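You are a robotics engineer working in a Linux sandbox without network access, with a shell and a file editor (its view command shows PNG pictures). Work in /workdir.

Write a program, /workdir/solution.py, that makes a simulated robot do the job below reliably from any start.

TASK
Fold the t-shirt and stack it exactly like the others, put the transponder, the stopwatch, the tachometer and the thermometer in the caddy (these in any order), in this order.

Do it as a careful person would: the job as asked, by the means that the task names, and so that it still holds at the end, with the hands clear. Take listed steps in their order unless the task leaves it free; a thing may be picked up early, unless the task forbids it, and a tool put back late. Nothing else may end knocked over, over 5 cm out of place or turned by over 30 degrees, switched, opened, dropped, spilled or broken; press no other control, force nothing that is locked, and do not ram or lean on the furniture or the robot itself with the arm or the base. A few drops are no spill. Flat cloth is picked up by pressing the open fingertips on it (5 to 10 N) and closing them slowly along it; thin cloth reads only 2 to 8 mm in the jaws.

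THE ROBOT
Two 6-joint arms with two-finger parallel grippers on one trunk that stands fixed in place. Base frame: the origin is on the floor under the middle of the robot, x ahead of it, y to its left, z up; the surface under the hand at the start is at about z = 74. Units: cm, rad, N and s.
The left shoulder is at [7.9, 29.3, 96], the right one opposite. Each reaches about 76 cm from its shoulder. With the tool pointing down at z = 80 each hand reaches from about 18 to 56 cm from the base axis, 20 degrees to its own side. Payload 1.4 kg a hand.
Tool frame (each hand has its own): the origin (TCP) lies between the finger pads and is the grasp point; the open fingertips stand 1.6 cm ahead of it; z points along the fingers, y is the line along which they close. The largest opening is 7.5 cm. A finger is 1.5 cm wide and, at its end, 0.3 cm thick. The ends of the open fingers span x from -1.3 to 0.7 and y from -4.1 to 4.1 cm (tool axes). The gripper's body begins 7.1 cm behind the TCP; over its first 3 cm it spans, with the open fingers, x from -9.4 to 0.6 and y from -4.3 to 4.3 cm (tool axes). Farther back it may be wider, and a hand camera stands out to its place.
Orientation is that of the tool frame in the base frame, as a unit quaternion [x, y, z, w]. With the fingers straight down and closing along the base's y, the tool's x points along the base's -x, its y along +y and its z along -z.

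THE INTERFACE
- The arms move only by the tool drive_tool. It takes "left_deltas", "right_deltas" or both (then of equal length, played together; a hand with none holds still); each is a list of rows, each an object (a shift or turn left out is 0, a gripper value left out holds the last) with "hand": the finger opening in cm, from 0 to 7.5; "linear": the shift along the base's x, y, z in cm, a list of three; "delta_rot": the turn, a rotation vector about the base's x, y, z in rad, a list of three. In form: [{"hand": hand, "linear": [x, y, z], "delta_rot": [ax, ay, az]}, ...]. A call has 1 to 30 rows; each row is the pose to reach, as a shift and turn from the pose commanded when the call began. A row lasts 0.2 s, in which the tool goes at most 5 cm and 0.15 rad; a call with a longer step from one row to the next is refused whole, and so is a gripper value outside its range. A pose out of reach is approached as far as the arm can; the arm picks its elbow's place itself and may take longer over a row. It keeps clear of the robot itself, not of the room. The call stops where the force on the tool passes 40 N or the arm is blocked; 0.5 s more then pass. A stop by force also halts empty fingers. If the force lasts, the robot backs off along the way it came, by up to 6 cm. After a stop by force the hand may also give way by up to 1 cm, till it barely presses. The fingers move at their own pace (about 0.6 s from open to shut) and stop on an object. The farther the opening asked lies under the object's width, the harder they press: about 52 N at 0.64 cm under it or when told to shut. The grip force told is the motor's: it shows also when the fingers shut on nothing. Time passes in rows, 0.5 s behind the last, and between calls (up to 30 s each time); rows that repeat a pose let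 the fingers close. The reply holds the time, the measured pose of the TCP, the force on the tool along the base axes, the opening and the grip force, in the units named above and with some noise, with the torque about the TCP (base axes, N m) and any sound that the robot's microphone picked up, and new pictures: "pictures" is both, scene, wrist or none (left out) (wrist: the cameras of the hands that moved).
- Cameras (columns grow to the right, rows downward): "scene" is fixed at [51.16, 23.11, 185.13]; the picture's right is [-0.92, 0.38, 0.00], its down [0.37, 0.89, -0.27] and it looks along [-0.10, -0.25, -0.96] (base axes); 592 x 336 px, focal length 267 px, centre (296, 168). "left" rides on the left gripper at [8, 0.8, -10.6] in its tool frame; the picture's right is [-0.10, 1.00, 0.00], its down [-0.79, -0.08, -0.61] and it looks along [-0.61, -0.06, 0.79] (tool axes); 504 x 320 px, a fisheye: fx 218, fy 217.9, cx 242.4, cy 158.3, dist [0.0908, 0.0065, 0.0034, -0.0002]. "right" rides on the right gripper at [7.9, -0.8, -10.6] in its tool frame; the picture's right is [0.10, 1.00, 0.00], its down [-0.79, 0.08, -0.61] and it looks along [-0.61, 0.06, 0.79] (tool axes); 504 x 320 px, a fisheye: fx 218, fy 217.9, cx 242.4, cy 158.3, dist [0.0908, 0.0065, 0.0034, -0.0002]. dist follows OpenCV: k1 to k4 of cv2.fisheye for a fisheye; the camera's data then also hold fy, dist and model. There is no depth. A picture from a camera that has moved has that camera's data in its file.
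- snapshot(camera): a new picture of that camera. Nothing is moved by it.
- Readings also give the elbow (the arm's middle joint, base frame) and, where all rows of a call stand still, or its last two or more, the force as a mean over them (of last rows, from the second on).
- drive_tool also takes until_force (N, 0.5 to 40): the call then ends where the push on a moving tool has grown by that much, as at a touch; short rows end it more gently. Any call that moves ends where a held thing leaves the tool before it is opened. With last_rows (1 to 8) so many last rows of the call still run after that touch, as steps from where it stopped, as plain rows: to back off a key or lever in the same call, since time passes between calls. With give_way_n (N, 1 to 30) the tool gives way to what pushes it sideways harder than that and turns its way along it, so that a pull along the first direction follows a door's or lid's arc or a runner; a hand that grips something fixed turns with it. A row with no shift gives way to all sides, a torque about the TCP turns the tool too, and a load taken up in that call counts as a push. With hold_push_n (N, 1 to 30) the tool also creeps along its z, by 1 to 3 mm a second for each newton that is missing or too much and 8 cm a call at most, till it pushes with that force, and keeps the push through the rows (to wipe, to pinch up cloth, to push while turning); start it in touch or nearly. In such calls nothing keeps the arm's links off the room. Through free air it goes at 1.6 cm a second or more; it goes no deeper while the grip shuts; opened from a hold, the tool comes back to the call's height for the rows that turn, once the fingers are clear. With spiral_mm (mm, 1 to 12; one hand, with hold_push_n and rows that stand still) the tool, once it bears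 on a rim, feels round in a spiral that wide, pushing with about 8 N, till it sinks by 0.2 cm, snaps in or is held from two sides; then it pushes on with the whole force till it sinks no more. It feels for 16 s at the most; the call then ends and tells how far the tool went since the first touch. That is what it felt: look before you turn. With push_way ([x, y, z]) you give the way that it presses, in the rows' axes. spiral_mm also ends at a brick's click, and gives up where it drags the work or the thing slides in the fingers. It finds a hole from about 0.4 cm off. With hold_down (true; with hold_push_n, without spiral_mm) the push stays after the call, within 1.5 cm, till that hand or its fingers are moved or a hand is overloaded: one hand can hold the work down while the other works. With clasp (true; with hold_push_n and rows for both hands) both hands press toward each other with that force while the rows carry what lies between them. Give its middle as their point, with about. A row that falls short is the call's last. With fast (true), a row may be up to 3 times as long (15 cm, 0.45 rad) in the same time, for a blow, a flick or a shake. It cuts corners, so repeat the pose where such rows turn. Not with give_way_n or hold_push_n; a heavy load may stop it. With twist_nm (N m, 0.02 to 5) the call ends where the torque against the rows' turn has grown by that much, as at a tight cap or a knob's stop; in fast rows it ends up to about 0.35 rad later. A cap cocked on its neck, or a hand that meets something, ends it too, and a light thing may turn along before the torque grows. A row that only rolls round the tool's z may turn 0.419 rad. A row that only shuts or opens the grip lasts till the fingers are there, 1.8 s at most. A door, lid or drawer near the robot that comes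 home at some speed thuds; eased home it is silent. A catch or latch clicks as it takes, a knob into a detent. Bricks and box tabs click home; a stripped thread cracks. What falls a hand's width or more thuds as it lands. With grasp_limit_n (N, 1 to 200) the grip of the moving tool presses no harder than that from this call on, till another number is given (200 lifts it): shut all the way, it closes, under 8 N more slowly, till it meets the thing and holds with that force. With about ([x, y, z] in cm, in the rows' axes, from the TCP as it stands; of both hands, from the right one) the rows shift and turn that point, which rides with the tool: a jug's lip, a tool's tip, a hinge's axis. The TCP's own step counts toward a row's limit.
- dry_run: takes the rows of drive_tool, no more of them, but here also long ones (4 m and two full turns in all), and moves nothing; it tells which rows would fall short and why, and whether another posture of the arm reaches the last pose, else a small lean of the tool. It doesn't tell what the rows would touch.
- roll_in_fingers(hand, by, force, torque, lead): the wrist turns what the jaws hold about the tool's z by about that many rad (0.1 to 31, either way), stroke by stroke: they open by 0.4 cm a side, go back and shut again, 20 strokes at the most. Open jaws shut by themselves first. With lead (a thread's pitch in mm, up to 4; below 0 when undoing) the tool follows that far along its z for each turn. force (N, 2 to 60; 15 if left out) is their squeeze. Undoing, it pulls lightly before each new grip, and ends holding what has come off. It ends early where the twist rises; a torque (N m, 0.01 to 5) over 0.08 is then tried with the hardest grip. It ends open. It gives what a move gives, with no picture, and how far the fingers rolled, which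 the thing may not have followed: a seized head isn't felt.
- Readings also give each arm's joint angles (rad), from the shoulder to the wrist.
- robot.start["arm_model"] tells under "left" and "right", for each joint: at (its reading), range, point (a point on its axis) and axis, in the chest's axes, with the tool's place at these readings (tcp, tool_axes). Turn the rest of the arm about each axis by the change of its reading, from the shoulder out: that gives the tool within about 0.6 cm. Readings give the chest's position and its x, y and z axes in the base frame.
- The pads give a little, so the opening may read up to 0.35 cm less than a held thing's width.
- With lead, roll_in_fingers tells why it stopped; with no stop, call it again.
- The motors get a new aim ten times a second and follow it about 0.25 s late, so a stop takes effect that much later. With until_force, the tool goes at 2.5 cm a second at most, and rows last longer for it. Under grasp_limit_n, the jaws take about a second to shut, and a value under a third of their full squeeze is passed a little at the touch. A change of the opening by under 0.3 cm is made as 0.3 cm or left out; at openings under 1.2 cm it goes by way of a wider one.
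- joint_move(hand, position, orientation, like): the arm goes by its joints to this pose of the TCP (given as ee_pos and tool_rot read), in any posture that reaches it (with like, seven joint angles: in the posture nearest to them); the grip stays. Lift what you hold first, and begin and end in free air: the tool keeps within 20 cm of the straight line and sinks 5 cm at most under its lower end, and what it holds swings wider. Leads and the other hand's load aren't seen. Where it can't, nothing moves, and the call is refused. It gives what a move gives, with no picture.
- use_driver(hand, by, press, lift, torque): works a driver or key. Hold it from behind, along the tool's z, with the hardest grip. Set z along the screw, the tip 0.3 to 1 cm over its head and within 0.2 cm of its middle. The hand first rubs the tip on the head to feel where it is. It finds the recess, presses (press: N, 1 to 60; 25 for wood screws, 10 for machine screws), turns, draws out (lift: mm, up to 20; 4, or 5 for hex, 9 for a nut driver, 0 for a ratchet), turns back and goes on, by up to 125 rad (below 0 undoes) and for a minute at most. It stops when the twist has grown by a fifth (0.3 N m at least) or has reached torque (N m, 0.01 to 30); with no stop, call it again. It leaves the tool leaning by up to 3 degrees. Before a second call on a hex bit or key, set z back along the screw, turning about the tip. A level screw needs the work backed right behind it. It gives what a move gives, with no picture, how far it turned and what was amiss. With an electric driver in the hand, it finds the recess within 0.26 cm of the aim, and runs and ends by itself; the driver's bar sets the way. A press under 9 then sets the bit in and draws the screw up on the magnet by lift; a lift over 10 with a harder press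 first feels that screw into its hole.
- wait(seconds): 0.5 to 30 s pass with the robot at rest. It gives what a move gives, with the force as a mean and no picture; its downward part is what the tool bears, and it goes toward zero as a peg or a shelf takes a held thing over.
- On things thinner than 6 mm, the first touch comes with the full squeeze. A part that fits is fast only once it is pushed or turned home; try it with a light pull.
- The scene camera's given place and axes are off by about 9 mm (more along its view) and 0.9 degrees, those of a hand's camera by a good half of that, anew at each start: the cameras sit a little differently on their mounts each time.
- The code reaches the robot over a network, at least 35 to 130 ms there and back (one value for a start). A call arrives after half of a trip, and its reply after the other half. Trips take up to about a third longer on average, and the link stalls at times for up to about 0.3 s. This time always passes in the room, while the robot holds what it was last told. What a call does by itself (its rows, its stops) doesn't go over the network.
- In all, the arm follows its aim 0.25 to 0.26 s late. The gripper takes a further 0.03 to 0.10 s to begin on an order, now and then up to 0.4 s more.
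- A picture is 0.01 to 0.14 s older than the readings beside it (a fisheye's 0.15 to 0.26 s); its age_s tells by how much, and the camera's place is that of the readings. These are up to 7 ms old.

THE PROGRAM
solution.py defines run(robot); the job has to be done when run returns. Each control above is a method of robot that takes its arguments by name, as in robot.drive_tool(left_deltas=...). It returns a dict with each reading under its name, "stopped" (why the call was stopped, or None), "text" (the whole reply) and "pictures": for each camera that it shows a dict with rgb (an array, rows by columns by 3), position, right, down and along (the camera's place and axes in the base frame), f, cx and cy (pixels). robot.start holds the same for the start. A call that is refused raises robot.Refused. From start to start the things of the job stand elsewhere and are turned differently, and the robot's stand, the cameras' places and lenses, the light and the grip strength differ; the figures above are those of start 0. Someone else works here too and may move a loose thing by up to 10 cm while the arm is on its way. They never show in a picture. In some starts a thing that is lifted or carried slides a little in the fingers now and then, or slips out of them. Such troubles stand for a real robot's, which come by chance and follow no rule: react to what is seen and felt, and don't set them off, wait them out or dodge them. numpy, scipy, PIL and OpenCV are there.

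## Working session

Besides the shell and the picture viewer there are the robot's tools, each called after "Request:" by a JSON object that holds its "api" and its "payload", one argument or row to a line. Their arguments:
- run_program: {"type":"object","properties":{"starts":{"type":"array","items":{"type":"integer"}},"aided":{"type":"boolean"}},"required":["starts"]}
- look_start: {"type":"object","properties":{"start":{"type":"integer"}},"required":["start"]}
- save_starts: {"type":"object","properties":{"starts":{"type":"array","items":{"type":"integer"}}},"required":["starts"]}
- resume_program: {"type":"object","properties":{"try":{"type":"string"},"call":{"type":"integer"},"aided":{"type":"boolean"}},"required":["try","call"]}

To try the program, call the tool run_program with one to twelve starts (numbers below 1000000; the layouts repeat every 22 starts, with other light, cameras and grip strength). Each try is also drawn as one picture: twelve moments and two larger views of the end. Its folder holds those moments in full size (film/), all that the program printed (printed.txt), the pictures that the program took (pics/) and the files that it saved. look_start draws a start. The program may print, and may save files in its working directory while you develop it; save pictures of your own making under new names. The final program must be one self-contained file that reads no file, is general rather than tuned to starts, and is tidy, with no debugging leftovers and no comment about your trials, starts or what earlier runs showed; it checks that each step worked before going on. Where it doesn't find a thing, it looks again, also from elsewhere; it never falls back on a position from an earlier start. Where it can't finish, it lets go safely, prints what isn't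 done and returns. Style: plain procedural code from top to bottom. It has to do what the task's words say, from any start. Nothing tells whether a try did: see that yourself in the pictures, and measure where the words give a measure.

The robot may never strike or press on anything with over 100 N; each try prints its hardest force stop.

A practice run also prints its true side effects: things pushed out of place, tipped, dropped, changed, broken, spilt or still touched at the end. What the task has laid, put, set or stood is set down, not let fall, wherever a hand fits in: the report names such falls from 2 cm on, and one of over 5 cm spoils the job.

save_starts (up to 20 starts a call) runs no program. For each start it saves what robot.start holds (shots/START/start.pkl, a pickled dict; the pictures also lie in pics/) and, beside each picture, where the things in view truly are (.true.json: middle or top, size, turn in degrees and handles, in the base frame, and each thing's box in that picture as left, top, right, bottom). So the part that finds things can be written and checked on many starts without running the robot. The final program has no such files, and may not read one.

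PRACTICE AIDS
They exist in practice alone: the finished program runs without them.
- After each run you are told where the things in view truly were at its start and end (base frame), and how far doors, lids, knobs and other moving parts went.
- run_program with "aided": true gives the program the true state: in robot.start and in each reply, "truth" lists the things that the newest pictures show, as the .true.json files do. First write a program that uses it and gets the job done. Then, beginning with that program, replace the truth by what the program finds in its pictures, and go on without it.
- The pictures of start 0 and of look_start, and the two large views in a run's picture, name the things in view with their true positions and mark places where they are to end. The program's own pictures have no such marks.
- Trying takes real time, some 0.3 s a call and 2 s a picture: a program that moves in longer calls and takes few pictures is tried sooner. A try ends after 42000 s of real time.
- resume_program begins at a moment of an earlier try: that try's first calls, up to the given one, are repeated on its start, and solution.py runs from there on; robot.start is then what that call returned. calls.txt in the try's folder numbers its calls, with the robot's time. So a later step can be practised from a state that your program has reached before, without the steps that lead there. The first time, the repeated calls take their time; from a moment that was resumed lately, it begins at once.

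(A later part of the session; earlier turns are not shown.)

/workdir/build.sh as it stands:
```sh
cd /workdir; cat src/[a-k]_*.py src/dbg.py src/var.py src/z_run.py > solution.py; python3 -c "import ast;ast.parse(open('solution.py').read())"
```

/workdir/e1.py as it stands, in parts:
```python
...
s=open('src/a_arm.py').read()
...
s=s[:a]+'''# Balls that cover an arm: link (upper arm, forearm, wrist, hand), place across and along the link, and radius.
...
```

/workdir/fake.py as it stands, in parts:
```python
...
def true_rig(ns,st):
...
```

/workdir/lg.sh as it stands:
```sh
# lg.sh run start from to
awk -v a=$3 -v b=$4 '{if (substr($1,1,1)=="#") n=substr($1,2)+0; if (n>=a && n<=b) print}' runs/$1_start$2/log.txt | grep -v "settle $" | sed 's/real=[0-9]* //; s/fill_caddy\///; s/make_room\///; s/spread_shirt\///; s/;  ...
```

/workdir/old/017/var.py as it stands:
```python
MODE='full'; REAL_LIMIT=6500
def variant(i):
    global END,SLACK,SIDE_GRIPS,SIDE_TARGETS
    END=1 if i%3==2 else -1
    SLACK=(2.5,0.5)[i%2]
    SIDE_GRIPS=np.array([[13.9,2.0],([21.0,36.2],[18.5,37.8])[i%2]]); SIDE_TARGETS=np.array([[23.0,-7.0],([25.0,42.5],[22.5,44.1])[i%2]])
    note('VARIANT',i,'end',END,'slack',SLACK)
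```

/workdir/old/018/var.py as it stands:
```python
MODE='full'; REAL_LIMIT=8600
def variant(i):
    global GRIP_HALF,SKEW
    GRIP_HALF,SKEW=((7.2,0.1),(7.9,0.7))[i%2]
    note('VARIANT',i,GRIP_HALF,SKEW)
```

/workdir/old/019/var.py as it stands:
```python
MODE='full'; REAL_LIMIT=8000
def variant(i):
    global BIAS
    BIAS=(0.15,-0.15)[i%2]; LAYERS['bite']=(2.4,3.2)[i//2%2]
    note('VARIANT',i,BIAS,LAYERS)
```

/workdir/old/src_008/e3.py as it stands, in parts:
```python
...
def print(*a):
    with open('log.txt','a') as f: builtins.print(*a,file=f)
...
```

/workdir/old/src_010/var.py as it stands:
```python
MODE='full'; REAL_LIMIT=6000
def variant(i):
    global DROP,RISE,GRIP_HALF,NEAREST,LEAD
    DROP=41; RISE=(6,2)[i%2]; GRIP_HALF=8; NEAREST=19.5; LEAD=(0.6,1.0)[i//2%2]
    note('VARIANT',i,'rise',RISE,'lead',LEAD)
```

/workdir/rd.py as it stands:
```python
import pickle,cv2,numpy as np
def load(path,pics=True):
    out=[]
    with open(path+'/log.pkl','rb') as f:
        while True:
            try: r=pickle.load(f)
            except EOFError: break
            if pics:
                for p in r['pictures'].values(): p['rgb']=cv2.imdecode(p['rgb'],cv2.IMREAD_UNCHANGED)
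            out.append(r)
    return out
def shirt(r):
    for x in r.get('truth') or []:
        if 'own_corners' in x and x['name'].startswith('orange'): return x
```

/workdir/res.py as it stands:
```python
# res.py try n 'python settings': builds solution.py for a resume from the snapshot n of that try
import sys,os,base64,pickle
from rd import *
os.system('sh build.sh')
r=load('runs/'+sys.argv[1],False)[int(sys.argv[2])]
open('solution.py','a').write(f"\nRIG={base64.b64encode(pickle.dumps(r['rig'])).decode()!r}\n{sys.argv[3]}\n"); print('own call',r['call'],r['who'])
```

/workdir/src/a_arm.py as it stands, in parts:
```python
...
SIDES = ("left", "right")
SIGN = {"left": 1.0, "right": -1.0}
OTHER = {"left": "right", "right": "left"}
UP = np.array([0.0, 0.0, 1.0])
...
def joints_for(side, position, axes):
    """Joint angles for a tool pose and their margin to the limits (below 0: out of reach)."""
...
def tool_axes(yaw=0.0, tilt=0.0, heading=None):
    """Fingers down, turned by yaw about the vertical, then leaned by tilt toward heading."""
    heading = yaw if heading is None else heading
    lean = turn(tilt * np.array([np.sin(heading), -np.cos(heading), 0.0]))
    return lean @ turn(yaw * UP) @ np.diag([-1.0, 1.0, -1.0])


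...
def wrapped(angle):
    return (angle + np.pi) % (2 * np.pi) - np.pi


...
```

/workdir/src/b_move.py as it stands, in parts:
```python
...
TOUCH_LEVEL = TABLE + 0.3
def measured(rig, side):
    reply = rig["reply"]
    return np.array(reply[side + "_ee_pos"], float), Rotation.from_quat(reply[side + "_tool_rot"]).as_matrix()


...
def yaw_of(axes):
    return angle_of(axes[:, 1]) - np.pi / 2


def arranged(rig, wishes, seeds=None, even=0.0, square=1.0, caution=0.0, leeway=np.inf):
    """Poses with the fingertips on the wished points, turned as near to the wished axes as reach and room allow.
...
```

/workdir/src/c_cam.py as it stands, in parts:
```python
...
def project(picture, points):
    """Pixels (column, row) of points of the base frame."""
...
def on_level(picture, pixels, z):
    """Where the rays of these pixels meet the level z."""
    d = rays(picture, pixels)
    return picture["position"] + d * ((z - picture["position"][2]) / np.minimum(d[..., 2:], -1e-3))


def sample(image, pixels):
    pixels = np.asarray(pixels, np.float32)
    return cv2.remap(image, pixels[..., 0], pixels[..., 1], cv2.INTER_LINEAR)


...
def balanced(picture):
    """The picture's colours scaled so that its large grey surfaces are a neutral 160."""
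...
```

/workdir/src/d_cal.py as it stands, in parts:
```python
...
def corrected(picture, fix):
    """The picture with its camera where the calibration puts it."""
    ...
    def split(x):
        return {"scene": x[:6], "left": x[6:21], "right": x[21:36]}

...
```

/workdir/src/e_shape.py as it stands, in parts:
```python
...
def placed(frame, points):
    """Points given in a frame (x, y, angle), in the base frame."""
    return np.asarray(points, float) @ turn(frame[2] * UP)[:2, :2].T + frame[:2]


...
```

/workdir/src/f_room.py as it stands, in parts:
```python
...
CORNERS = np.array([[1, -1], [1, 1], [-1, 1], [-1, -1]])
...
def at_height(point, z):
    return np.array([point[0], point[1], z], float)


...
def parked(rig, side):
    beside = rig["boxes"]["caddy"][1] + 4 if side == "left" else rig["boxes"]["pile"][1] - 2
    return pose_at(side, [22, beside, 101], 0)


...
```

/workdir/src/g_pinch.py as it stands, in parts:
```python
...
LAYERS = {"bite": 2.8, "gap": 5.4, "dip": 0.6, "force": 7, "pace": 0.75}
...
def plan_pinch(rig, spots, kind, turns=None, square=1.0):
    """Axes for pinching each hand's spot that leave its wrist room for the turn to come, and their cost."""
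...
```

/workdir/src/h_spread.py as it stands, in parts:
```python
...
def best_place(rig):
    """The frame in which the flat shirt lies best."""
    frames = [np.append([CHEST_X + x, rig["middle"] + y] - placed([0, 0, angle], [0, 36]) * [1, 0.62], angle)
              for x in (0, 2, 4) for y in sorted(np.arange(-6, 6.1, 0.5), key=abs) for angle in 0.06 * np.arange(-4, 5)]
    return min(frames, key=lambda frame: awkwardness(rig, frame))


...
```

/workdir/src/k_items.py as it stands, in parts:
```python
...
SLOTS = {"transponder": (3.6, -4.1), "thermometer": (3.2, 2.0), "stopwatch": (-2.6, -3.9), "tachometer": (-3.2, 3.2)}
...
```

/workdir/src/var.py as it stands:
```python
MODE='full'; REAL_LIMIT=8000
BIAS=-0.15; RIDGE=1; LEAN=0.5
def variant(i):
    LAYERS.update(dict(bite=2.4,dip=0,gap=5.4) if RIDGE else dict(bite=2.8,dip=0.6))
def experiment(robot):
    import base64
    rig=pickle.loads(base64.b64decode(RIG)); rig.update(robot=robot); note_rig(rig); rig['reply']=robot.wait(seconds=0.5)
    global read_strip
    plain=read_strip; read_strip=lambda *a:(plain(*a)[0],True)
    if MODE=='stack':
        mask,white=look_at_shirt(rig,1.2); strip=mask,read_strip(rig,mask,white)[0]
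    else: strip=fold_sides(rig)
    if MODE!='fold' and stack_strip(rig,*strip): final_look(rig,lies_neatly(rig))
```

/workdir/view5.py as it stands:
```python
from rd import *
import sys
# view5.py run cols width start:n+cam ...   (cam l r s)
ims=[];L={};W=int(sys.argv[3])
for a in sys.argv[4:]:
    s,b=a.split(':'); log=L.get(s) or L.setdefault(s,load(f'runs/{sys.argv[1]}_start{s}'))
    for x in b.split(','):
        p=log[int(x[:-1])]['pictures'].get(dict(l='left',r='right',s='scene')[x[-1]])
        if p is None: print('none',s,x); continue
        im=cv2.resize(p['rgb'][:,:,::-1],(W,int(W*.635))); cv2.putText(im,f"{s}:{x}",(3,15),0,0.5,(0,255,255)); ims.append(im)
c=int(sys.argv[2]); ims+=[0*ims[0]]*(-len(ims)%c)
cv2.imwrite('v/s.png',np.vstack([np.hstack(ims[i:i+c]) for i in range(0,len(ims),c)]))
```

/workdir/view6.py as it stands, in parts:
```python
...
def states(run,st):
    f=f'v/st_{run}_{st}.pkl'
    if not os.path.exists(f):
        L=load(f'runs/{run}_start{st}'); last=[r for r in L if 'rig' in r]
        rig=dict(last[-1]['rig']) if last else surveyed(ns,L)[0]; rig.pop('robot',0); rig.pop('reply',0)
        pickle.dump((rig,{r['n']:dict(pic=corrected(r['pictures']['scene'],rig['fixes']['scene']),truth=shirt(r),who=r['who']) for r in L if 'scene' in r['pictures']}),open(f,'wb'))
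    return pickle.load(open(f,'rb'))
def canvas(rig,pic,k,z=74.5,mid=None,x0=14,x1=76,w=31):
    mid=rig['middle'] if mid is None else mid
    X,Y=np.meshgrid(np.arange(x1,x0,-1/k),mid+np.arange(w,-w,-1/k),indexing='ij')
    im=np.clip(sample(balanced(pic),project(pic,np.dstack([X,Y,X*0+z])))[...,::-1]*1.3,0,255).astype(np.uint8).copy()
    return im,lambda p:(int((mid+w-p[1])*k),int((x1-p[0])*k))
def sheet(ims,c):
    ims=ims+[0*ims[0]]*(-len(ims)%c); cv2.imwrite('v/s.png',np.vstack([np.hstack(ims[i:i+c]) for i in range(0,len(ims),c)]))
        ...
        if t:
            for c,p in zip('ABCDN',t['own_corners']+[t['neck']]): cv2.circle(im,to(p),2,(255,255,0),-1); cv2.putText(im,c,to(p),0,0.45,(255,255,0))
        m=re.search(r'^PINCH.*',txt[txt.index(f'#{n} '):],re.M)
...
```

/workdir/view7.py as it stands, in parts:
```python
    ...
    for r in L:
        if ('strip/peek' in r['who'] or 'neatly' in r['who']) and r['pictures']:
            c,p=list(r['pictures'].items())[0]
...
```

Request:
{"api": "resume_program", "payload": {
  "try": "019_start31",
  "call": 117,
  "aided": true
}}

```text
start 31: the program crashed; ended at 182 s after 4 calls; force stops 0; side effects: none; picture: runs/020_start31/film.png
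truly, at the start (base frame, cm): orange club t-shirt middle [42.0, 7.7, 77.7], its own corners (two of the hem, then the upper outer ends) [[40.8, 14.5, 74.2], [43.8, 10.0, 74.2], [43.0, -3.3, 74.1], [35.7, 9.1, 74.5]], the middle of its top edge [41.3, 4.3, 79.8], 17% lying open; transponder middle [47.8, 36.0, 74.8], turned -71.0 degrees; race caddy top [28.2, 41.7, 74.4], turned -90.0 degrees; stopwatch middle [43.4, 45.5, 74.8], turned -99.0 degrees; tachometer middle [43.7, 53.5, 74.9], turned -145.0 degrees; thermometer middle [61.8, 34.0, 74.9], turned 114.0 degrees; caddy middle [28.2, 41.7, 75.7], turned -90.0 degrees; folded club t-shirt middle [31.1, -33.0, 77.1], turned -91.0 degrees; folded club t-shirt middle [30.8, -33.9, 75.0], turned -93.0 degrees
truly, at the end (base frame, cm): orange club t-shirt middle [43.6, 10.9, 74.6], its own corners (two of the hem, then the upper outer ends) [[31.2, -14.5, 74.4], [59.9, -11.8, 74.2], [66.7, 22.1, 74.9], [29.5, 23.5, 75.1]], the middle of its top edge [40.4, 31.5, 74.2], 87% lying open; transponder middle [47.8, 36.0, 74.8], turned -71.0 degrees; race caddy top [28.2, 41.7, 74.4], turned -90.0 degrees; stopwatch middle [43.4, 45.5, 74.8], turned -99.0 degrees; tachometer middle [43.7, 53.5, 74.9], turned -145.0 degrees; thermometer middle [53.7, 42.2, 74.9], turned 105.0 degrees; folded club t-shirt middle [31.1, -33.0, 77.1], turned -91.0 degrees; caddy middle [28.2, 41.7, 75.7], turned -90.0 degrees; folded club t-shirt middle [30.8, -33.9, 75.0], turned -93.0 degrees; bit case lid middle [22.9, -71.0, 76.4], turned to 180.0 degrees (shut 0.0, open 180.0)
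truly, parts that move: bit case lid turns from 0 (shut) to 180 (open) degrees: 180 at the start, 180 to 180 on the way, 180 at the end
Traceback (most recent call last):
  File "solution.py", line 1683, in run
    if MODE != "full": return experiment(robot)
                              ~~~~~~~~~~^^^^^^^
  File "solution.py", line 1675, in experiment
    else: strip=fold_sides(rig)
                ~~~~~~~~~~^^^^^
  File "solution.py", line 1291, in fold_sides
    mask, white = look_at_shirt(rig, 1.2 if folded else 0.5)
                  ~~~~~~~~~~~~~^^^^^^^^^^^^^^^^^^^^^^^^^^^^^
  File "solution.py", line 885, in look_at_shirt
    mask, white = shirt_mask(rig, take_picture(rig, camera), height)
                                  ~~~~~~~~~~~~^^^^^^^^^^^^^
  File "solution.py", line 623, in take_picture
    return corrected(raw_picture(rig, camera), rig["fixes"][camera])
                     ~~~~~~~~~~~^^^^^^^^^^^^^
  File "solution.py", line 616, in raw_picture
    return rig["robot"].snapshot(camera=camera)["pictures"][camera]
           ~~~~~~~~~~~~~~~~~~~~~^^^^^^^^^^^^^^^
  File "solution.py", line 1631, in call
    if name == 'snapshot' and k['camera'] == 'scene' and time.time() - DBG['t0'] > REAL_LIMIT - 1200 * ('open_up' in who) and not DBG.get('folded') and 'stack' not in who and 'neatly' not in who and 'peek' not in who and 'caddy' not in who: raise GivenUp('time')
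                                                                                                                                                                                                                                                 ^^^^^^^^^^^^^^^^^^^^^
<run_path>.GivenUp: time
```

```bash
cd /workdir && sed -i "s/    import base64$/    import base64; DBG['t0']=time.time()/" src/var.py && python res.py 019_start31 73 "MODE='both'; REAL_LIMIT=2500"; grep -A1 "^#73 " runs/019_start31/log.txt
```

```text
own call 117 fold_sides/look_at_shirt
#73 t=None real=4052 fold_sides/look_at_shirt 
LOOK A[ 31.2 -14.5  74.4] B[ 59.9 -11.8  74.2] C[66.7 22.1 74.9] D[29.5 23.5 75.1] N[40.4 31.5 74.2] top 77.7 open 0.87
```

Request:
{"api": "resume_program", "payload": {
  "try": "019_start31",
  "call": 117,
  "aided": true
}}

```text
start 31: the program ran to its end; ended at 245 s after 47 calls; force stops 0; side effects: club tee is still touched; picture: runs/021_start31/film.png
truly, at the start (base frame, cm): orange club t-shirt middle [42.0, 7.7, 77.7], its own corners (two of the hem, then the upper outer ends) [[40.8, 14.5, 74.2], [43.8, 10.0, 74.2], [43.0, -3.3, 74.1], [35.7, 9.1, 74.5]], the middle of its top edge [41.3, 4.3, 79.8], 17% lying open; transponder middle [47.8, 36.0, 74.8], turned -71.0 degrees; race caddy top [28.2, 41.7, 74.4], turned -90.0 degrees; stopwatch middle [43.4, 45.5, 74.8], turned -99.0 degrees; tachometer middle [43.7, 53.5, 74.9], turned -145.0 degrees; thermometer middle [61.8, 34.0, 74.9], turned 114.0 degrees; caddy middle [28.2, 41.7, 75.7], turned -90.0 degrees; folded club t-shirt middle [31.1, -33.0, 77.1], turned -91.0 degrees; folded club t-shirt middle [30.8, -33.9, 75.0], turned -93.0 degrees
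truly, at the end (base frame, cm): orange club t-shirt middle [27.6, -31.5, 79.7], its own corners (two of the hem, then the upper outer ends) [[39.0, -26.3, 80.3], [31.1, -41.1, 78.5], [32.6, -29.4, 79.6], [35.4, -32.3, 78.9]], the middle of its top edge [40.6, -30.5, 79.1], 28% lying open; transponder middle [47.8, 36.0, 74.8], turned -71.0 degrees; race caddy top [28.2, 41.7, 74.4], turned -90.0 degrees; stopwatch middle [43.4, 45.5, 74.8], turned -99.0 degrees; tachometer middle [43.7, 53.5, 74.9], turned -145.0 degrees; thermometer middle [53.7, 42.2, 74.9], turned 105.0 degrees; folded club t-shirt middle [31.1, -33.0, 77.1], turned -91.0 degrees; folded club t-shirt middle [30.8, -33.9, 75.0], turned -93.0 degrees; caddy middle [28.2, 41.7, 75.7], turned -90.0 degrees; crumpled tissue middle [40.0, -68.4, 76.7]; bit case lid middle [22.9, -71.0, 76.4], turned to 180.0 degrees (shut 0.0, open 180.0); small nut socket middle [33.0, -72.2, 77.8], turned 10.0 degrees; medium nut socket middle [32.0, -73.5, 77.8], turned -10.0 degrees; small nut socket middle [34.2, -73.3, 77.8], turned -50.0 degrees; medium nut socket middle [33.2, -74.6, 77.8], turned -30.0 degrees; hex bit middle [30.1, -75.3, 77.3], turned 45.0 degrees
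truly, parts that move: bit case lid turns from 0 (shut) to 180 (open) degrees: 180 at the start, 180 to 180 on the way, 180 at the end
```

```bash
cd /workdir; sh lg.sh 021 31 0 99 260 | grep -v "peek $"
```

```text
#1 t=180.4 experiment 
#2 t=181.3 experiment/fold_sides/look_at_shirt/withdraw L[22.1 46.5 101. ] F[0 -2 0] g3.54/0 R[22. -34.9 101.1] F[-1 0 -2] g3.46/0 
#3 t=None experiment/fold_sides/look_at_shirt 
LOOK A[31.2 -14.5 74.4] B[59.9 -11.8 74.2] C[66.7 22.1 74.9] D[29.5 23.5 75.1] N[40.4 31.5 74.2] top 77.7 open 0.87
MATCH [45.44, -14.27, 0.1] agree 0.94 area 1590.375 white 40.9375 True
CLEAN {'hem corner': [0.0, 0.0], 'hem fold': [0.0, 0.0], 'sleeve': [0.0, 4], 'shoulder': [0.0, 0.0], 'shoulder fold': [0.0, 0.0]}
OPTION fold False 0.45 twist -0.12 travel 0.0 plan 0.02
RELAY fold {'left': array([50.5, 29.4]), 'right': array([51.3, -14.4])} 0.0 False
PINCH {'left': (array([49.3, 29.3]), -2.04, [-0.03, -0.05, -1.0], -0.47), 'right': (array([54.6, -9.8]), 1.79, [0.14, 0.09, -0.99], 0.22)}
#4 t=186.2 experiment/fold_sides/lay_anew/pinch L[50.9 31.2 75.7] F[1 0 4] g5.23/0 R[55.1 -12.4 75.7] F[-3 -2 6] g5.15/0 
#5 t=188.4 experiment/fold_sides/lay_anew/pinch L[50. 29.5 75.7] F[1 2 7] g0.22/52 R[54.7 -10.5 75.9] F[-2 -2 6] g0.28/52 
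#6 t=195.6 experiment/fold_sides/lay_anew/glide L[29. 28.9 91.7] F[-4 0 -1] g0.22/52 R[32.5 -14. 91.6] F[-2 -1 -1] g0.28/52 
#7 t=198.7 experiment/fold_sides/lay_anew/glide L[50.9 28.7 78.1] F[-8 0 1] g0.22/52 R[51.4 -14. 78.1] F[-4 0 0] g0.28/52 
PEEK A[43.2 -14.8 74.5] B[53.7 -15.5 75.4] C[39.5 22. 74.9] D[49.8 19.3 74.1] N[41.7 30.9 74.6] top 77.9 open 0.49
LANDED {'left': array([-0.1, -0.2, 0.1]), 'right': array([-0.2, 0.3, 0.2])} True
#11 t=201.3 experiment/fold_sides/lay_anew/let_go L[50.7 31.4 88.1] F[-2 0 -1] g3.52/0 R[51.6 -16.8 88.1] F[-7 -2 -1] g3.47/0 
#12 t=203.7 experiment/fold_sides/look_at_shirt/withdraw L[22.4 46.7 100.9] F[1 0 0] g3.52/0 R[22.3 -35. 100.9] F[3 0 1] g3.47/0 
#13 t=None experiment/fold_sides/look_at_shirt 
LOOK A[43.2 -14.7 74.5] B[54.2 -15.2 74.4] C[39.5 21.9 74.9] D[49.8 19.3 74.1] N[41.4 30.8 74.2] top 76.8 open 0.49
STRIP [9.3 9.8 9.9 9.9 9.7 9.4 8.9] [9.9 9.6 9.4 9.2 8.9 8.7 10. ] neck 0.19 [-0.3 0.5] v [-1. -0.4 47.8] umax 10.0 white 58.6875 axis 1.9 -0.045
STACK cost 1.08
PINCH {'left': (array([36.3, 7.8]), 1.62, [0.65, -0.03, -0.76], -0.03), 'right': (array([50.6, 8.5]), 1.62, [0.49, 0.35, -0.8], 0.59)}
#14 t=209.9 experiment/stack_strip/pinch L[35.8 7.3 76.4] F[-3 0 10] g5.41/0 R[50.5 8.4 76.2] F[1 2 7] g5.38/0 
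#15 t=212.8 experiment/stack_strip/pinch L[36. 7.3 76.4] F[0 1 11] g0.74/9 R[50.1 8.8 76.3] F[-2 -1 8] g0.44/45 
#16 t=225.4 experiment/stack_strip/glide L[39.9 -7.6 109.6] F[-6 4 -5] g0.7/7 R[43.2 -21.7 109. ] F[4 0 2] g0.37/41 
#17 t=227.8 experiment/stack_strip/glide L[41.9 -25.6 107.7] F[2 -4 1] g0.7/6 R[41.7 -40.4 107.3] F[-2 2 -2] g0.36/41 
PEEK A[42.5 -28.7 82.3] B[38. -38.6 85.7] C[43.9 -31.3 91.8] D[43.4 -34.7 88.9] N[45. -32.3 84.6] top 108.9 open 0.11
#21 t=234.2 experiment/stack_strip/glide L[20.5 -25.3 82.2] F[2 -4 0] g0.68/6 R[20.3 -39.2 82.2] F[0 1 0] g0.35/41 
PEEK A[38.8 -26.3 80.4] B[31. -41.2 78.7] C[32.5 -29.4 79.6] D[35.3 -32.3 79.1] N[40.5 -30.5 79.3] top 83.8 open 0.27
LANDED {'left': array([0.4, -0.5, 0.3]), 'right': array([0.3, 0.4, -0.1])} {'left': -7.281414562674981, 'right': 6.953487751216617} True
#25 t=236.8 experiment/stack_strip/let_go L[21. -20.7 91.6] F[-3 4 -1] g2.38/0 R[22.1 -43.6 92.2] F[-4 1 -1] g2.45/0 
#26 t=240.6 experiment/lies_neatly/withdraw L[21.9 46.3 100.8] F[-1 -2 -3] g2.38/0 R[29.1 -21.4 94.2] F[-2 -1 -1] g7.5/0 
#28 t=None experiment/lies_neatly 
#29 t=243.8 experiment/lies_neatly/withdraw L[21.9 46.3 100.8] F[-2 -2 0] g2.38/0 R[28. -42.5 94. ] F[-1 0 0] g7.5/0 
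#31 t=None experiment/lies_neatly 
#32 t=None experiment/lies_neatly 
JUTS [2.4 0.3 -0.5]
PRINT [-0.7 1.1] 2.2
END False A[39. -26.3 80.3] B[31.1 -41.1 78.5] C[32.6 -29.4 79.6] D[35.4 -32.3 78.9] N[40.6 -30.5 79.1] top 82.7 open 0.28 [[40.0, -20.5, 78.7], [18.8, -21.8, 79.7], [16.5, -38.6, 78.9], [38.9, -39.6, 78.9]] [([31.1, -33.0, 77.1], -91.0), ([30.8, -33.9, 75.0],
```

```bash
cd /workdir && grep -o "^#[0-9]* t=[0-9.]* real=[0-9]*" runs/021_start31/log.txt | tr '\n' ';'; cat > view9.py <<'E'
# view9.py run start: strip, hanging, landed and final views
from view6 import *
ims=[]
for a in sys.argv[1:]:
  run,st=a.split(':'); rig,S=states(run,int(st)); L=load(f'runs/{run}_start{st}'); P=np.array(rig['boxes']['pile'])
  for i,r in enumerate(L):
    if not r['pictures']: continue
    c,p=list(r['pictures'].items())[0]; w=r['who']
    if c=='scene' and (i+1<len(L) and 'stack_strip/pinch' in L[i+1]['who'] or 'neatly' in w):
        if 'neatly' in w:
            im,to=canvas(rig,S[r['n']]['pic'],8,80.5,P[1],P[0]-18.75,P[0]+18.75,29.5); cv2.polylines(im,[np.array([to(q) for q in placed(P,CORNERS*[12.2,10.75])])],True,(0,255,0))
        else: im,to=canvas(rig,S[r['n']]['pic'],8,75,None,25,62.5,29.5)
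        t=S[r['n']]['truth']
        if t:
            for k,q in zip('ABCDN',t['own_corners']+[t['neck']]): cv2.putText(im,k,to(q),0,0.45,(255,255,0))
    elif c!='scene' and ('strip/peek' in w or 'neatly' in w): im=p['rgb'][:,:,::-1]
    else: continue
    im=cv2.resize(im,(472,300)); cv2.putText(im,f"{run}:{st}#{r['n']}{c[0]}",(3,15),0,0.5,(0,255,255)); ims.append(im)
sheet(ims,4)
E
python view9.py 021:31
```

```text
#1 t=180.4 real=5;#2 t=181.3 real=8;#4 t=186.2 real=43;#5 t=188.4 real=105;#6 t=195.6 real=221;#7 t=198.7 real=259;#11 t=201.3 real=288;#12 t=203.7 real=293;#14 t=209.9 real=343;#15 t=212.8 real=458;#16 t=225.4 real=899;#17 t=227.8 real=978;#21 t=234.2 real=1192;#25 t=236.8 real=1301;#26 t=240.6 real=1419;#27 t=241.7 real=1449;#29 t=243.8 real=1515;#30 t=244.9 real=1547;
```

View /workdir/v/s.png

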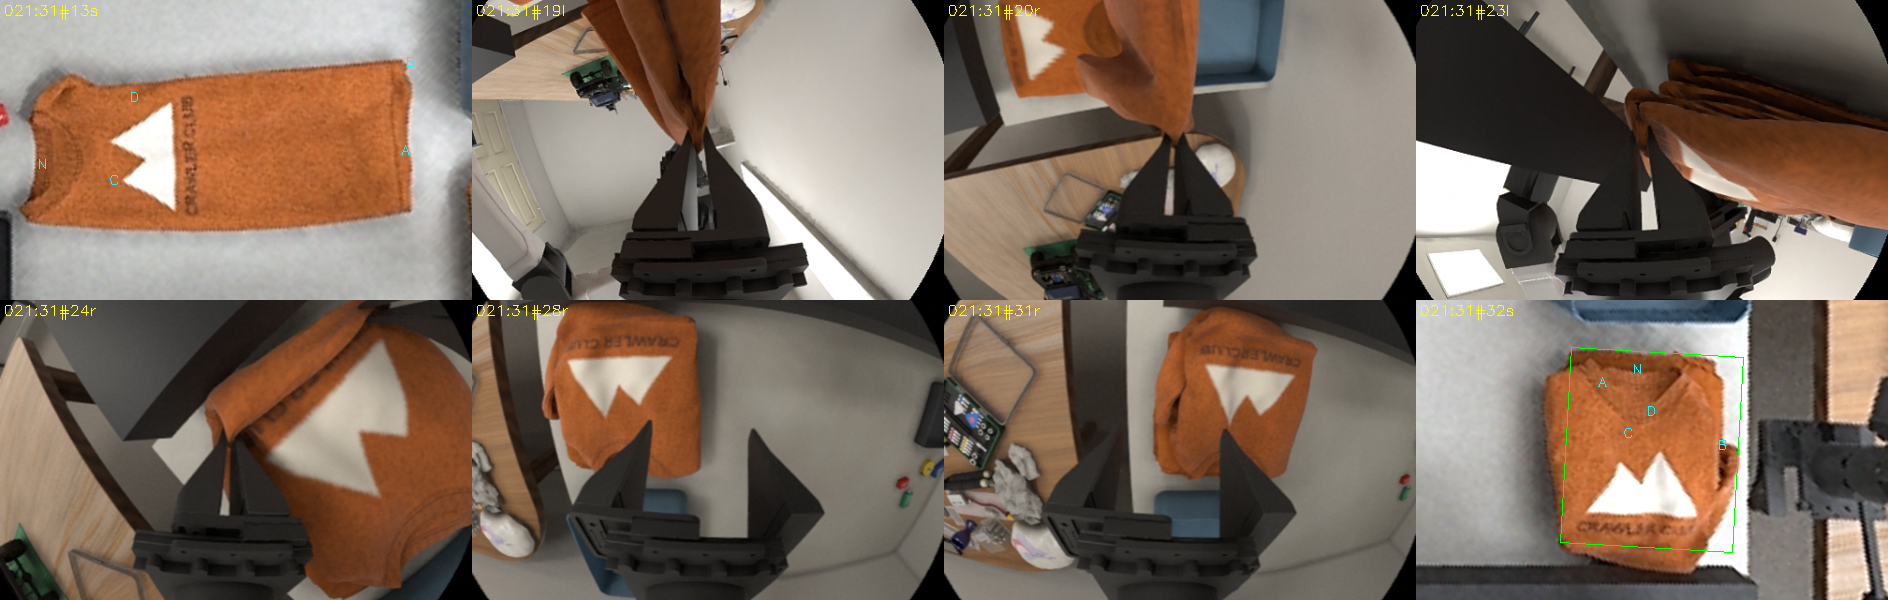

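```bash
cd /workdir && python view5.py 021 3 630 31:9l,10r,31r; cp v/s.png v/t.png; python view5.py 019 3 630 23:139r,118r 26:126r; python -c "
import cv2,numpy as np; cv2.imwrite('v/s.png',np.vstack([cv2.imread('v/t.png'),cv2.imread('v/s.png')]))"; grep "BOX pile" runs/019_start*/log.txt | cut -c10-
```

```text
start21/log.txt:BOX pile [ 30.6 -39.8  -0.   11.4  10.3  78.1] ('err', array([-0.1,  0.5]), -5.0)
start22/log.txt:BOX pile [ 29.9 -32.9   0.1  11.4  10.3  78.1] ('err', array([-0.5, -0. ]), -3.0)
start23/log.txt:BOX pile [ 28.8 -39.9  -0.   11.4  10.3  78.1] ('err', array([-0.1, -0.4]), -2.7)
start24/log.txt:BOX pile [ 29.3 -37.7  -0.1  11.4  10.3  78.1] ('err', array([-0.4,  0. ]), -2.0)
start25/log.txt:BOX pile [ 30.  -32.4  -0.   11.4  10.3  78.1] ('err', array([-0.1,  0.4]), -1.7)
start26/log.txt:BOX pile [ 29.9 -43.   -0.   11.4  10.3  78.1] ('err', array([-0.2, -0.2]), -2.4)
start27/log.txt:BOX pile [ 37.2 -32.2   0.   11.4  10.3  78.1] ('err', array([-0.6, -0.2]), -2.4)
start28/log.txt:BOX pile [ 31.5 -37.4  -0.1  11.4  10.3  78.1] ('err', array([-0.5, -0.2]), -2.2)
start29/log.txt:BOX pile [ 29.8 -32.3  -0.   11.4  10.3  78.1] ('err', array([-0.1, -0.1]), -2.9)
start30/log.txt:BOX pile [ 28.7 -42.8  -0.   11.4  10.3  78.1] ('err', array([-0.3, -0.6]), -2.3)
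start31/log.txt:BOX pile [ 31.  -32.9  -0.1  11.4  10.3  78.1] ('err', array([-0.1,  0.1]), -2.4)
start32/log.txt:BOX pile [ 29.9 -20.8  -0.   11.4  10.3  78.1] ('err', array([-0.7,  0.2]), -3.1)
```

View /workdir/v/s.png

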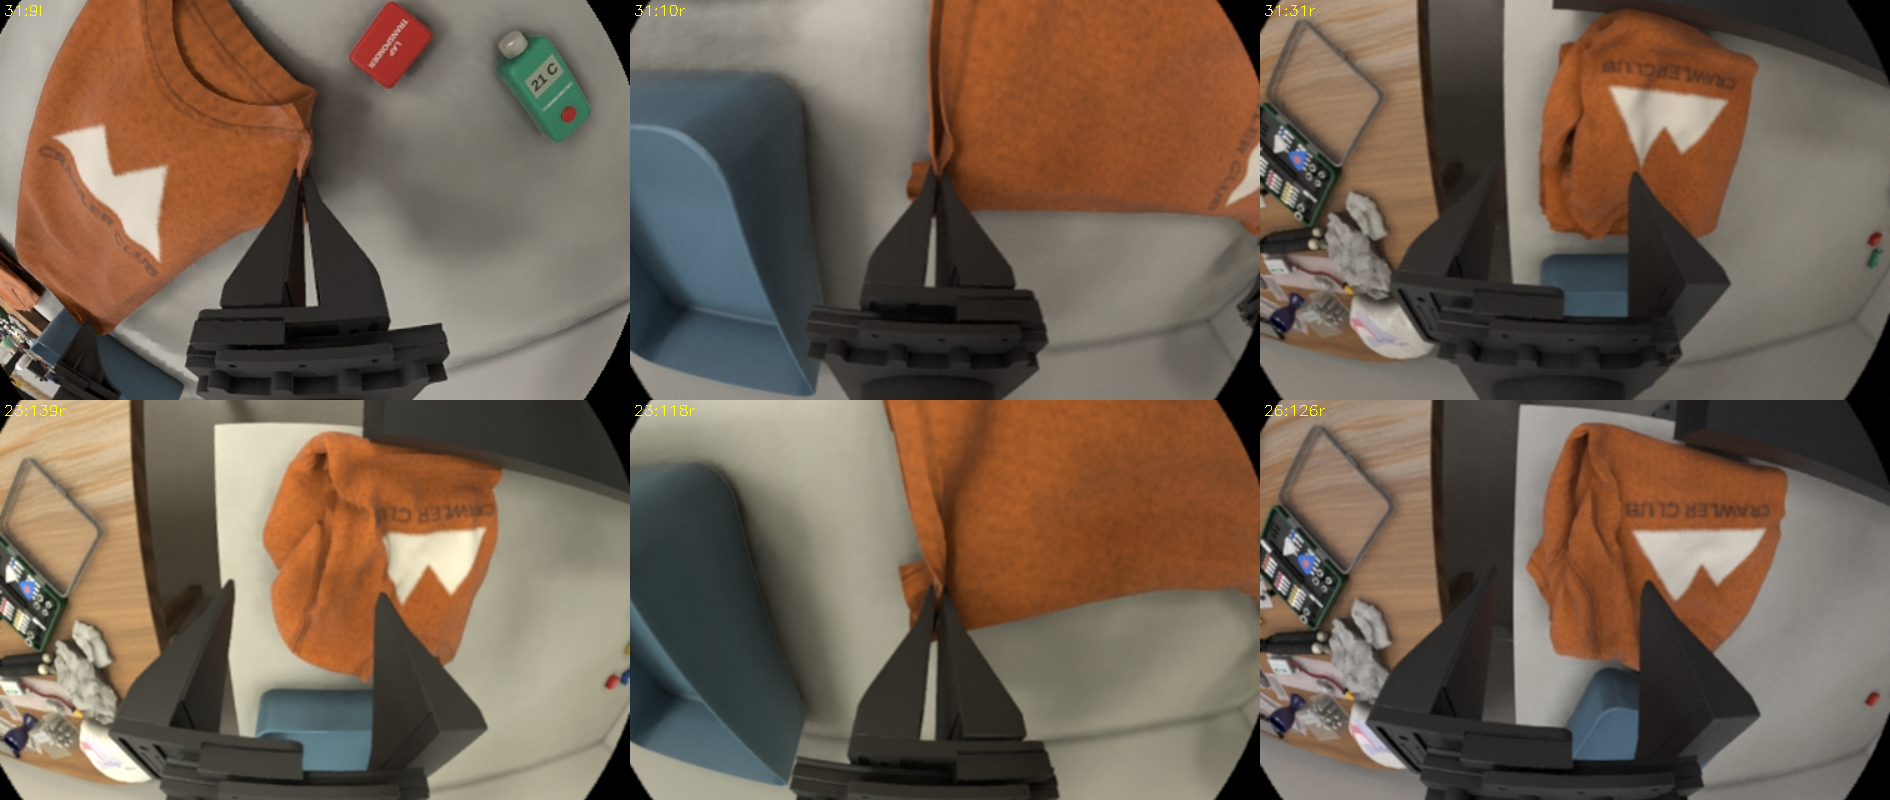

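```bash
cd /workdir && sh build.sh && cat > q3.py <<'E'
from view6 import *
for run,st,n,px in (('019',23,139,(290.4,32)),('019',26,126,(331,32)),('021',31,31,(233.6,6.4))):
    L=load(f'runs/{run}_start{st}'); rig=L[n]['rig']; rig['reply']=L[n-1]; tool=measured(rig,'right')
    p=corrected(dict(L[n]['pictures']['right'],side='right',tool=tool,joints=joints_for('right',*tool)[0]),rig['fixes']['right'])
    print(p['position'],[on_level(p,px,z) for z in (79,81,83)])
    s=corrected(L[n+1]['pictures']['scene'],rig['fixes']['scene'])
    for z in (79,81,83):
        X=np.arange(12,24,.1); v=sample(balanced(s),project(s,np.stack(np.broadcast_arrays(X[None],np.arange(-15,5.)[:,None],z),-1))).mean((0,2)); print('   scene',z,X[np.argmax(v>(v[:10].mean()+v[-25:].mean())/2)].round(1),end='')
    print()
from fake import *
for st in (4,9,10):
    f,rig=true_rig(ns,st); y=rig['middle']; [rig['boxes'].pop(n) for n in SLOTS]; print('layout',st,y,best_place(rig))
    for a in (0.24,0,-0.25,-0.5):
        o=[]
        for x in (36,39,42,45):
            fr=np.r_[[x,y]-placed([0,0,a],[0,23]),a]
            spots={s:(at_height(placed(fr,[-7.7*SIGN[s],23]),TOUCH_LEVEL),a+np.pi/2) for s in SIDES}
            plan,c=plan_pinch(rig,spots,LAYERS,None,2); o.append(f"x{x} c{c:.2f} yaw {yaw_of(plan['left'])-a:.2f} {yaw_of(plan['right'])-a:.2f} lean {np.arccos(-plan['left'][2,2]):.2f} {np.arccos(-plan['right'][2,2]):.2f}")
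        print('  ',a,' | '.join(o))
E
OMP_NUM_THREADS=1 python q3.py
```

```text
[ 20.3 -50.  106.3] [array([ 15. , -43.7,  79. ]), array([ 15.3, -44.2,  81. ]), array([ 15.7, -44.6,  83. ])]
   scene 79 16.2   scene 81 17.0   scene 83 17.9
[ 21.7 -53.4 106.4] [array([ 15.8, -43. ,  79. ]), array([ 16.2, -43.8,  81. ]), array([ 16.7, -44.6,  83. ])]
   scene 79 16.2   scene 81 17.1   scene 83 17.9
[ 22.7 -43.8 106. ] [array([ 16.4, -43.3,  79. ]), array([ 16.9, -43.3,  81. ]), array([ 17.3, -43.4,  83. ])]
   scene 79 16.3   scene 81 17.0   scene 83 17.7
layout 4 -4.4 [ 45.2 -26.2   0.1]
   0.24 x36 c0.75 yaw -2.78 0.30 lean 0.08 0.18 | x39 c0.80 yaw -2.82 0.31 lean 0.09 0.27 | x42 c0.68 yaw -2.94 0.32 lean 0.27 0.37 | x45 c0.63 yaw -3.09 0.26 lean 0.39 0.42
   0 x36 c0.73 yaw -0.11 -0.53 lean 0.01 0.36 | x39 c1.12 yaw -2.81 0.35 lean 0.14 0.11 | x42 c0.88 yaw -0.04 0.55 lean 0.53 0.14 | x45 c0.68 yaw -0.05 0.40 lean 0.76 0.21
   -0.25 x36 c0.35 yaw -0.24 -0.20 lean 0.07 0.33 | x39 c0.23 yaw -0.07 -0.22 lean 0.29 0.25 | x42 c0.46 yaw 0.09 -0.38 lean 0.42 0.15 | x45 c0.59 yaw -0.05 0.31 lean 0.85 0.21
   -0.5 x36 c0.15 yaw -0.08 -0.00 lean 0.18 0.41 | x39 c0.19 yaw -0.05 -0.07 lean 0.27 0.24 | x42 c0.25 yaw -0.13 -0.24 lean 0.25 0.25 | x45 c0.29 yaw 0.10 -0.08 lean 0.66 0.03
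layout 9 5.500000000000002 [ 43.  -17.3   0. ]
   0.24 x36 c0.90 yaw -2.81 0.32 lean 0.06 0.24 | x39 c0.78 yaw -2.98 0.31 lean 0.29 0.38 | x42 c0.82 yaw -3.04 0.29 lean 0.34 0.41 | x45 c0.83 yaw -3.13 0.19 lean 0.49 0.44
   0 x36 c1.31 yaw -2.80 0.33 lean 0.12 0.13 | x39 c1.44 yaw 0.37 0.63 lean 0.27 0.28 | x42 c1.12 yaw -0.14 0.58 lean 0.55 0.56 | x45 c1.00 yaw -0.04 0.50 lean 0.72 0.65
   -0.25 x36 c0.74 yaw -0.33 -0.46 lean 0.10 0.26 | x39 c1.27 yaw -0.12 -3.63 lean 0.29 0.49 | x42 c0.72 yaw -0.21 0.28 lean 0.86 0.25 | x45 c0.82 yaw -0.06 0.43 lean 0.86 0.36
   -0.5 x36 c0.43 yaw -0.09 -3.29 lean 0.19 0.55 | x39 c0.22 yaw 0.01 -0.15 lean 0.45 0.16 | x42 c0.61 yaw 0.01 -3.42 lean 0.44 0.32 | x45 c0.85 yaw 0.16 -3.31 lean 0.65 0.14
layout 10 14.0 [42.7 -6.7 -0.1]
   0.24 x36 c1.45 yaw -2.87 0.46 lean 0.06 0.42 | x39 c1.35 yaw -2.98 0.40 lean 0.29 0.49 | x42 c1.16 yaw 0.19 0.52 lean 0.78 0.62 | x45 c1.02 yaw -0.12 0.46 lean 0.81 0.67
   0 x36 c2.22 yaw -2.73 0.49 lean 0.00 0.37 | x39 c1.90 yaw -0.56 0.68 lean 0.44 0.45 | x42 c1.10 yaw -0.10 0.59 lean 0.54 0.55 | x45 c0.99 yaw -0.07 0.47 lean 0.80 0.63
   -0.25 x36 c1.92 yaw -0.78 0.38 lean 0.81 0.32 | x39 c1.48 yaw -0.32 0.61 lean 0.49 0.38 | x42 c1.01 yaw -0.17 0.48 lean 0.77 0.50 | x45 c1.07 yaw 0.08 0.55 lean 0.67 0.59
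   -0.5 x36 c0.90 yaw -0.12 -0.23 lean 0.27 0.34 | x39 c0.64 yaw -0.20 -2.96 lean 0.76 0.08 | x42 c0.98 yaw -0.06 0.44 lean 0.86 0.46 | x45 c1.01 yaw -0.07 0.45 lean 0.86 0.60
```

```bash
cd /workdir && cat > q4.py <<'E'
from view6 import *
from fake import *
for st in (4,9,10):
    f,rig=true_rig(ns,st); y=rig['middle']; [rig['boxes'].pop(n) for n in SLOTS]; print('layout',st,y)
    for a,x in ((0.24,46),(0.1,44),(0,43),(0,40),(-0.15,42)):
        o=[]; fr=np.r_[[x,y]-placed([0,0,a],[0,23]),a]
        spots={s:(at_height(placed(fr,[-7.5*SIGN[s],23]),TOUCH_LEVEL),a+np.pi/2) for s in SIDES}
        for first in SIDES:
            rig['aim']={s:parked(rig,s) for s in SIDES}; s=OTHER[first]
            p1,c1=plan_pinch(rig,{first:spots[first]},LAYERS,None,2)
            for l in (0,0.5) if s=='left' else (0,-0.2):
              P2,c2=arranged(dict(rig,aim={s:parked(rig,s) for s in SIDES}),{s:(spots[s][0],tool_axes(a,l))},even=7,square=2); rig['aim'][s]=P2[s]
              P,c=arranged(rig,{first:(spots[first][0]+2*UP,p1[first])})
              o.append(f"{first} c {c1:.2f} {c2:.2f} {c:.2f} twist {wrapped(yaw_of(P[first][1])-yaw_of(p1[first])):.2f} z {P[first][1][:,2]}")
        print('  ',a,x,' | '.join(o))
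E
OMP_NUM_THREADS=1 python q4.py
```

```text
layout 4 -4.4
   0.24 46 left c 0.03 0.03 0.65 twist 0.32 z [ 0.8 -0.  -0.6] | left c 0.03 0.10 0.65 twist 0.32 z [ 0.8 -0.  -0.6] | right c 0.03 0.00 0.86 twist -0.03 z [-0.1  0.8 -0.6] | right c 0.03 0.00 0.26 twist 0.42 z [ 0.1  0.5 -0.9]
   0.1 44 left c 0.03 0.01 0.55 twist 0.37 z [ 0.7 -0.1 -0.7] | left c 0.03 0.07 0.50 twist 0.21 z [ 0.8 -0.  -0.6] | right c 0.02 0.00 0.43 twist 0.44 z [-0.1  0.6 -0.8] | right c 0.02 0.00 0.17 twist 0.40 z [ 0.   0.3 -0.9]
   0 43 left c 0.02 0.01 0.47 twist 0.33 z [ 0.7 -0.2 -0.7] | left c 0.02 0.05 0.47 twist 0.28 z [ 0.7 -0.1 -0.7] | right c 0.01 0.00 0.44 twist 0.57 z [-0.1  0.5 -0.9] | right c 0.01 0.00 0.11 twist 0.23 z [-0.   0.3 -1. ]
   0 40 left c 0.03 0.00 0.45 twist 0.65 z [ 0.4 -0.2 -0.9] | left c 0.03 0.02 0.44 twist 0.64 z [ 0.4 -0.2 -0.9] | right c 0.01 0.00 0.41 twist -0.88 z [-0.2  0.2 -1. ] | right c 0.01 0.02 0.12 twist -0.22 z [-0.2  0.3 -0.9]
   -0.15 42 left c 0.02 0.00 0.53 twist 0.71 z [-0.3 -0.6 -0.8] | left c 0.02 0.03 0.54 twist 0.82 z [-0.1 -0.5 -0.8] | right c 0.01 0.00 0.44 twist 0.71 z [-0.1  0.4 -0.9] | right c 0.01 0.00 0.04 twist -0.03 z [-0.1  0.2 -1. ]
layout 9 5.500000000000002
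   0.24 46 left c 0.03 0.12 2.42 twist 1.25 z [ 0.7 -0.5 -0.5] | left c 0.03 0.23 2.23 twist 1.23 z [ 0.7 -0.5 -0.5] | right c 0.12 0.00 0.72 twist 0.23 z [ 0.   0.8 -0.6] | right c 0.12 0.00 0.30 twist 0.52 z [ 0.2  0.6 -0.8]
   0.1 44 left c 0.02 0.09 1.36 twist 1.27 z [ 0.6 -0.6 -0.5] | left c 0.02 0.18 1.28 twist 0.97 z [ 0.6 -0.6 -0.5] | right c 0.10 0.00 0.53 twist 0.29 z [ 0.   0.7 -0.8] | right c 0.10 0.00 0.25 twist 0.55 z [ 0.2  0.4 -0.9]
   0 43 left c 0.01 0.07 1.11 twist 0.36 z [ 0.6 -0.6 -0.5] | left c 0.01 0.16 1.07 twist 0.22 z [ 0.6 -0.6 -0.5] | right c 0.08 0.00 0.45 twist 0.30 z [ 0.   0.6 -0.8] | right c 0.08 0.00 0.23 twist 0.43 z [ 0.1  0.4 -0.9]
   0 40 left c 0.02 0.03 0.92 twist 0.86 z [ 0.4 -0.6 -0.7] | left c 0.02 0.11 0.90 twist 0.78 z [ 0.4 -0.6 -0.7] | right c 0.05 0.00 0.43 twist 0.37 z [-0.1  0.6 -0.8] | right c 0.05 0.02 0.27 twist 0.18 z [-0.   0.5 -0.9]
   -0.15 42 left c 0.01 0.05 0.94 twist 0.74 z [ 0.6 -0.5 -0.6] | left c 0.01 0.13 0.86 twist 0.11 z [ 0.5 -0.7 -0.5] | right c 0.07 0.00 0.40 twist 0.31 z [ 0.1  0.5 -0.8] | right c 0.07 0.00 0.18 twist 0.29 z [ 0.1  0.3 -0.9]
layout 10 14.0
   0.24 46 left c 0.02 0.28 19.51 twist 0.69 z [ 0.6 -0.7 -0.4] | left c 0.02 0.43 17.49 twist 0.51 z [ 0.5 -0.8 -0.3] | right c 0.29 0.00 0.87 twist 0.35 z [ 0.1  0.9 -0.5] | right c 0.29 0.00 0.37 twist 0.41 z [ 0.3  0.7 -0.7]
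   0.1 44 left c 0.01 0.25 13.65 twist 0.54 z [ 0.5 -0.8 -0.3] | left c 0.01 0.39 11.60 twist 0.14 z [ 0.5 -0.8 -0.3] | right c 0.26 0.00 0.68 twist 0.32 z [ 0.1  0.7 -0.7] | right c 0.26 0.00 0.26 twist 0.52 z [ 0.3  0.5 -0.8]
   0 43 left c 0.01 0.24 10.75 twist 0.93 z [ 0.5 -0.7 -0.4] | left c 0.01 0.38 8.62 twist 0.52 z [ 0.5 -0.8 -0.3] | right c 0.26 0.00 0.56 twist 0.28 z [ 0.1  0.7 -0.7] | right c 0.26 0.00 0.25 twist 0.50 z [ 0.4  0.5 -0.8]
   0 40 left c 0.01 0.18 6.11 twist 1.37 z [ 0.5 -0.7 -0.5] | left c 0.01 0.30 4.64 twist 1.23 z [ 0.5 -0.7 -0.5] | right c 0.20 0.00 0.51 twist 0.27 z [ 0.   0.6 -0.8] | right c 0.20 0.02 0.31 twist 0.56 z [ 0.2  0.4 -0.9]
   -0.15 42 left c 0.00 0.23 7.32 twist 0.98 z [ 0.5 -0.7 -0.4] | left c 0.00 0.37 5.26 twist 0.39 z [ 0.5 -0.8 -0.3] | right c 0.26 0.00 0.50 twist 0.29 z [ 0.2  0.6 -0.8] | right c 0.26 0.00 0.23 twist 0.46 z [ 0.5  0.4 -0.7]
```

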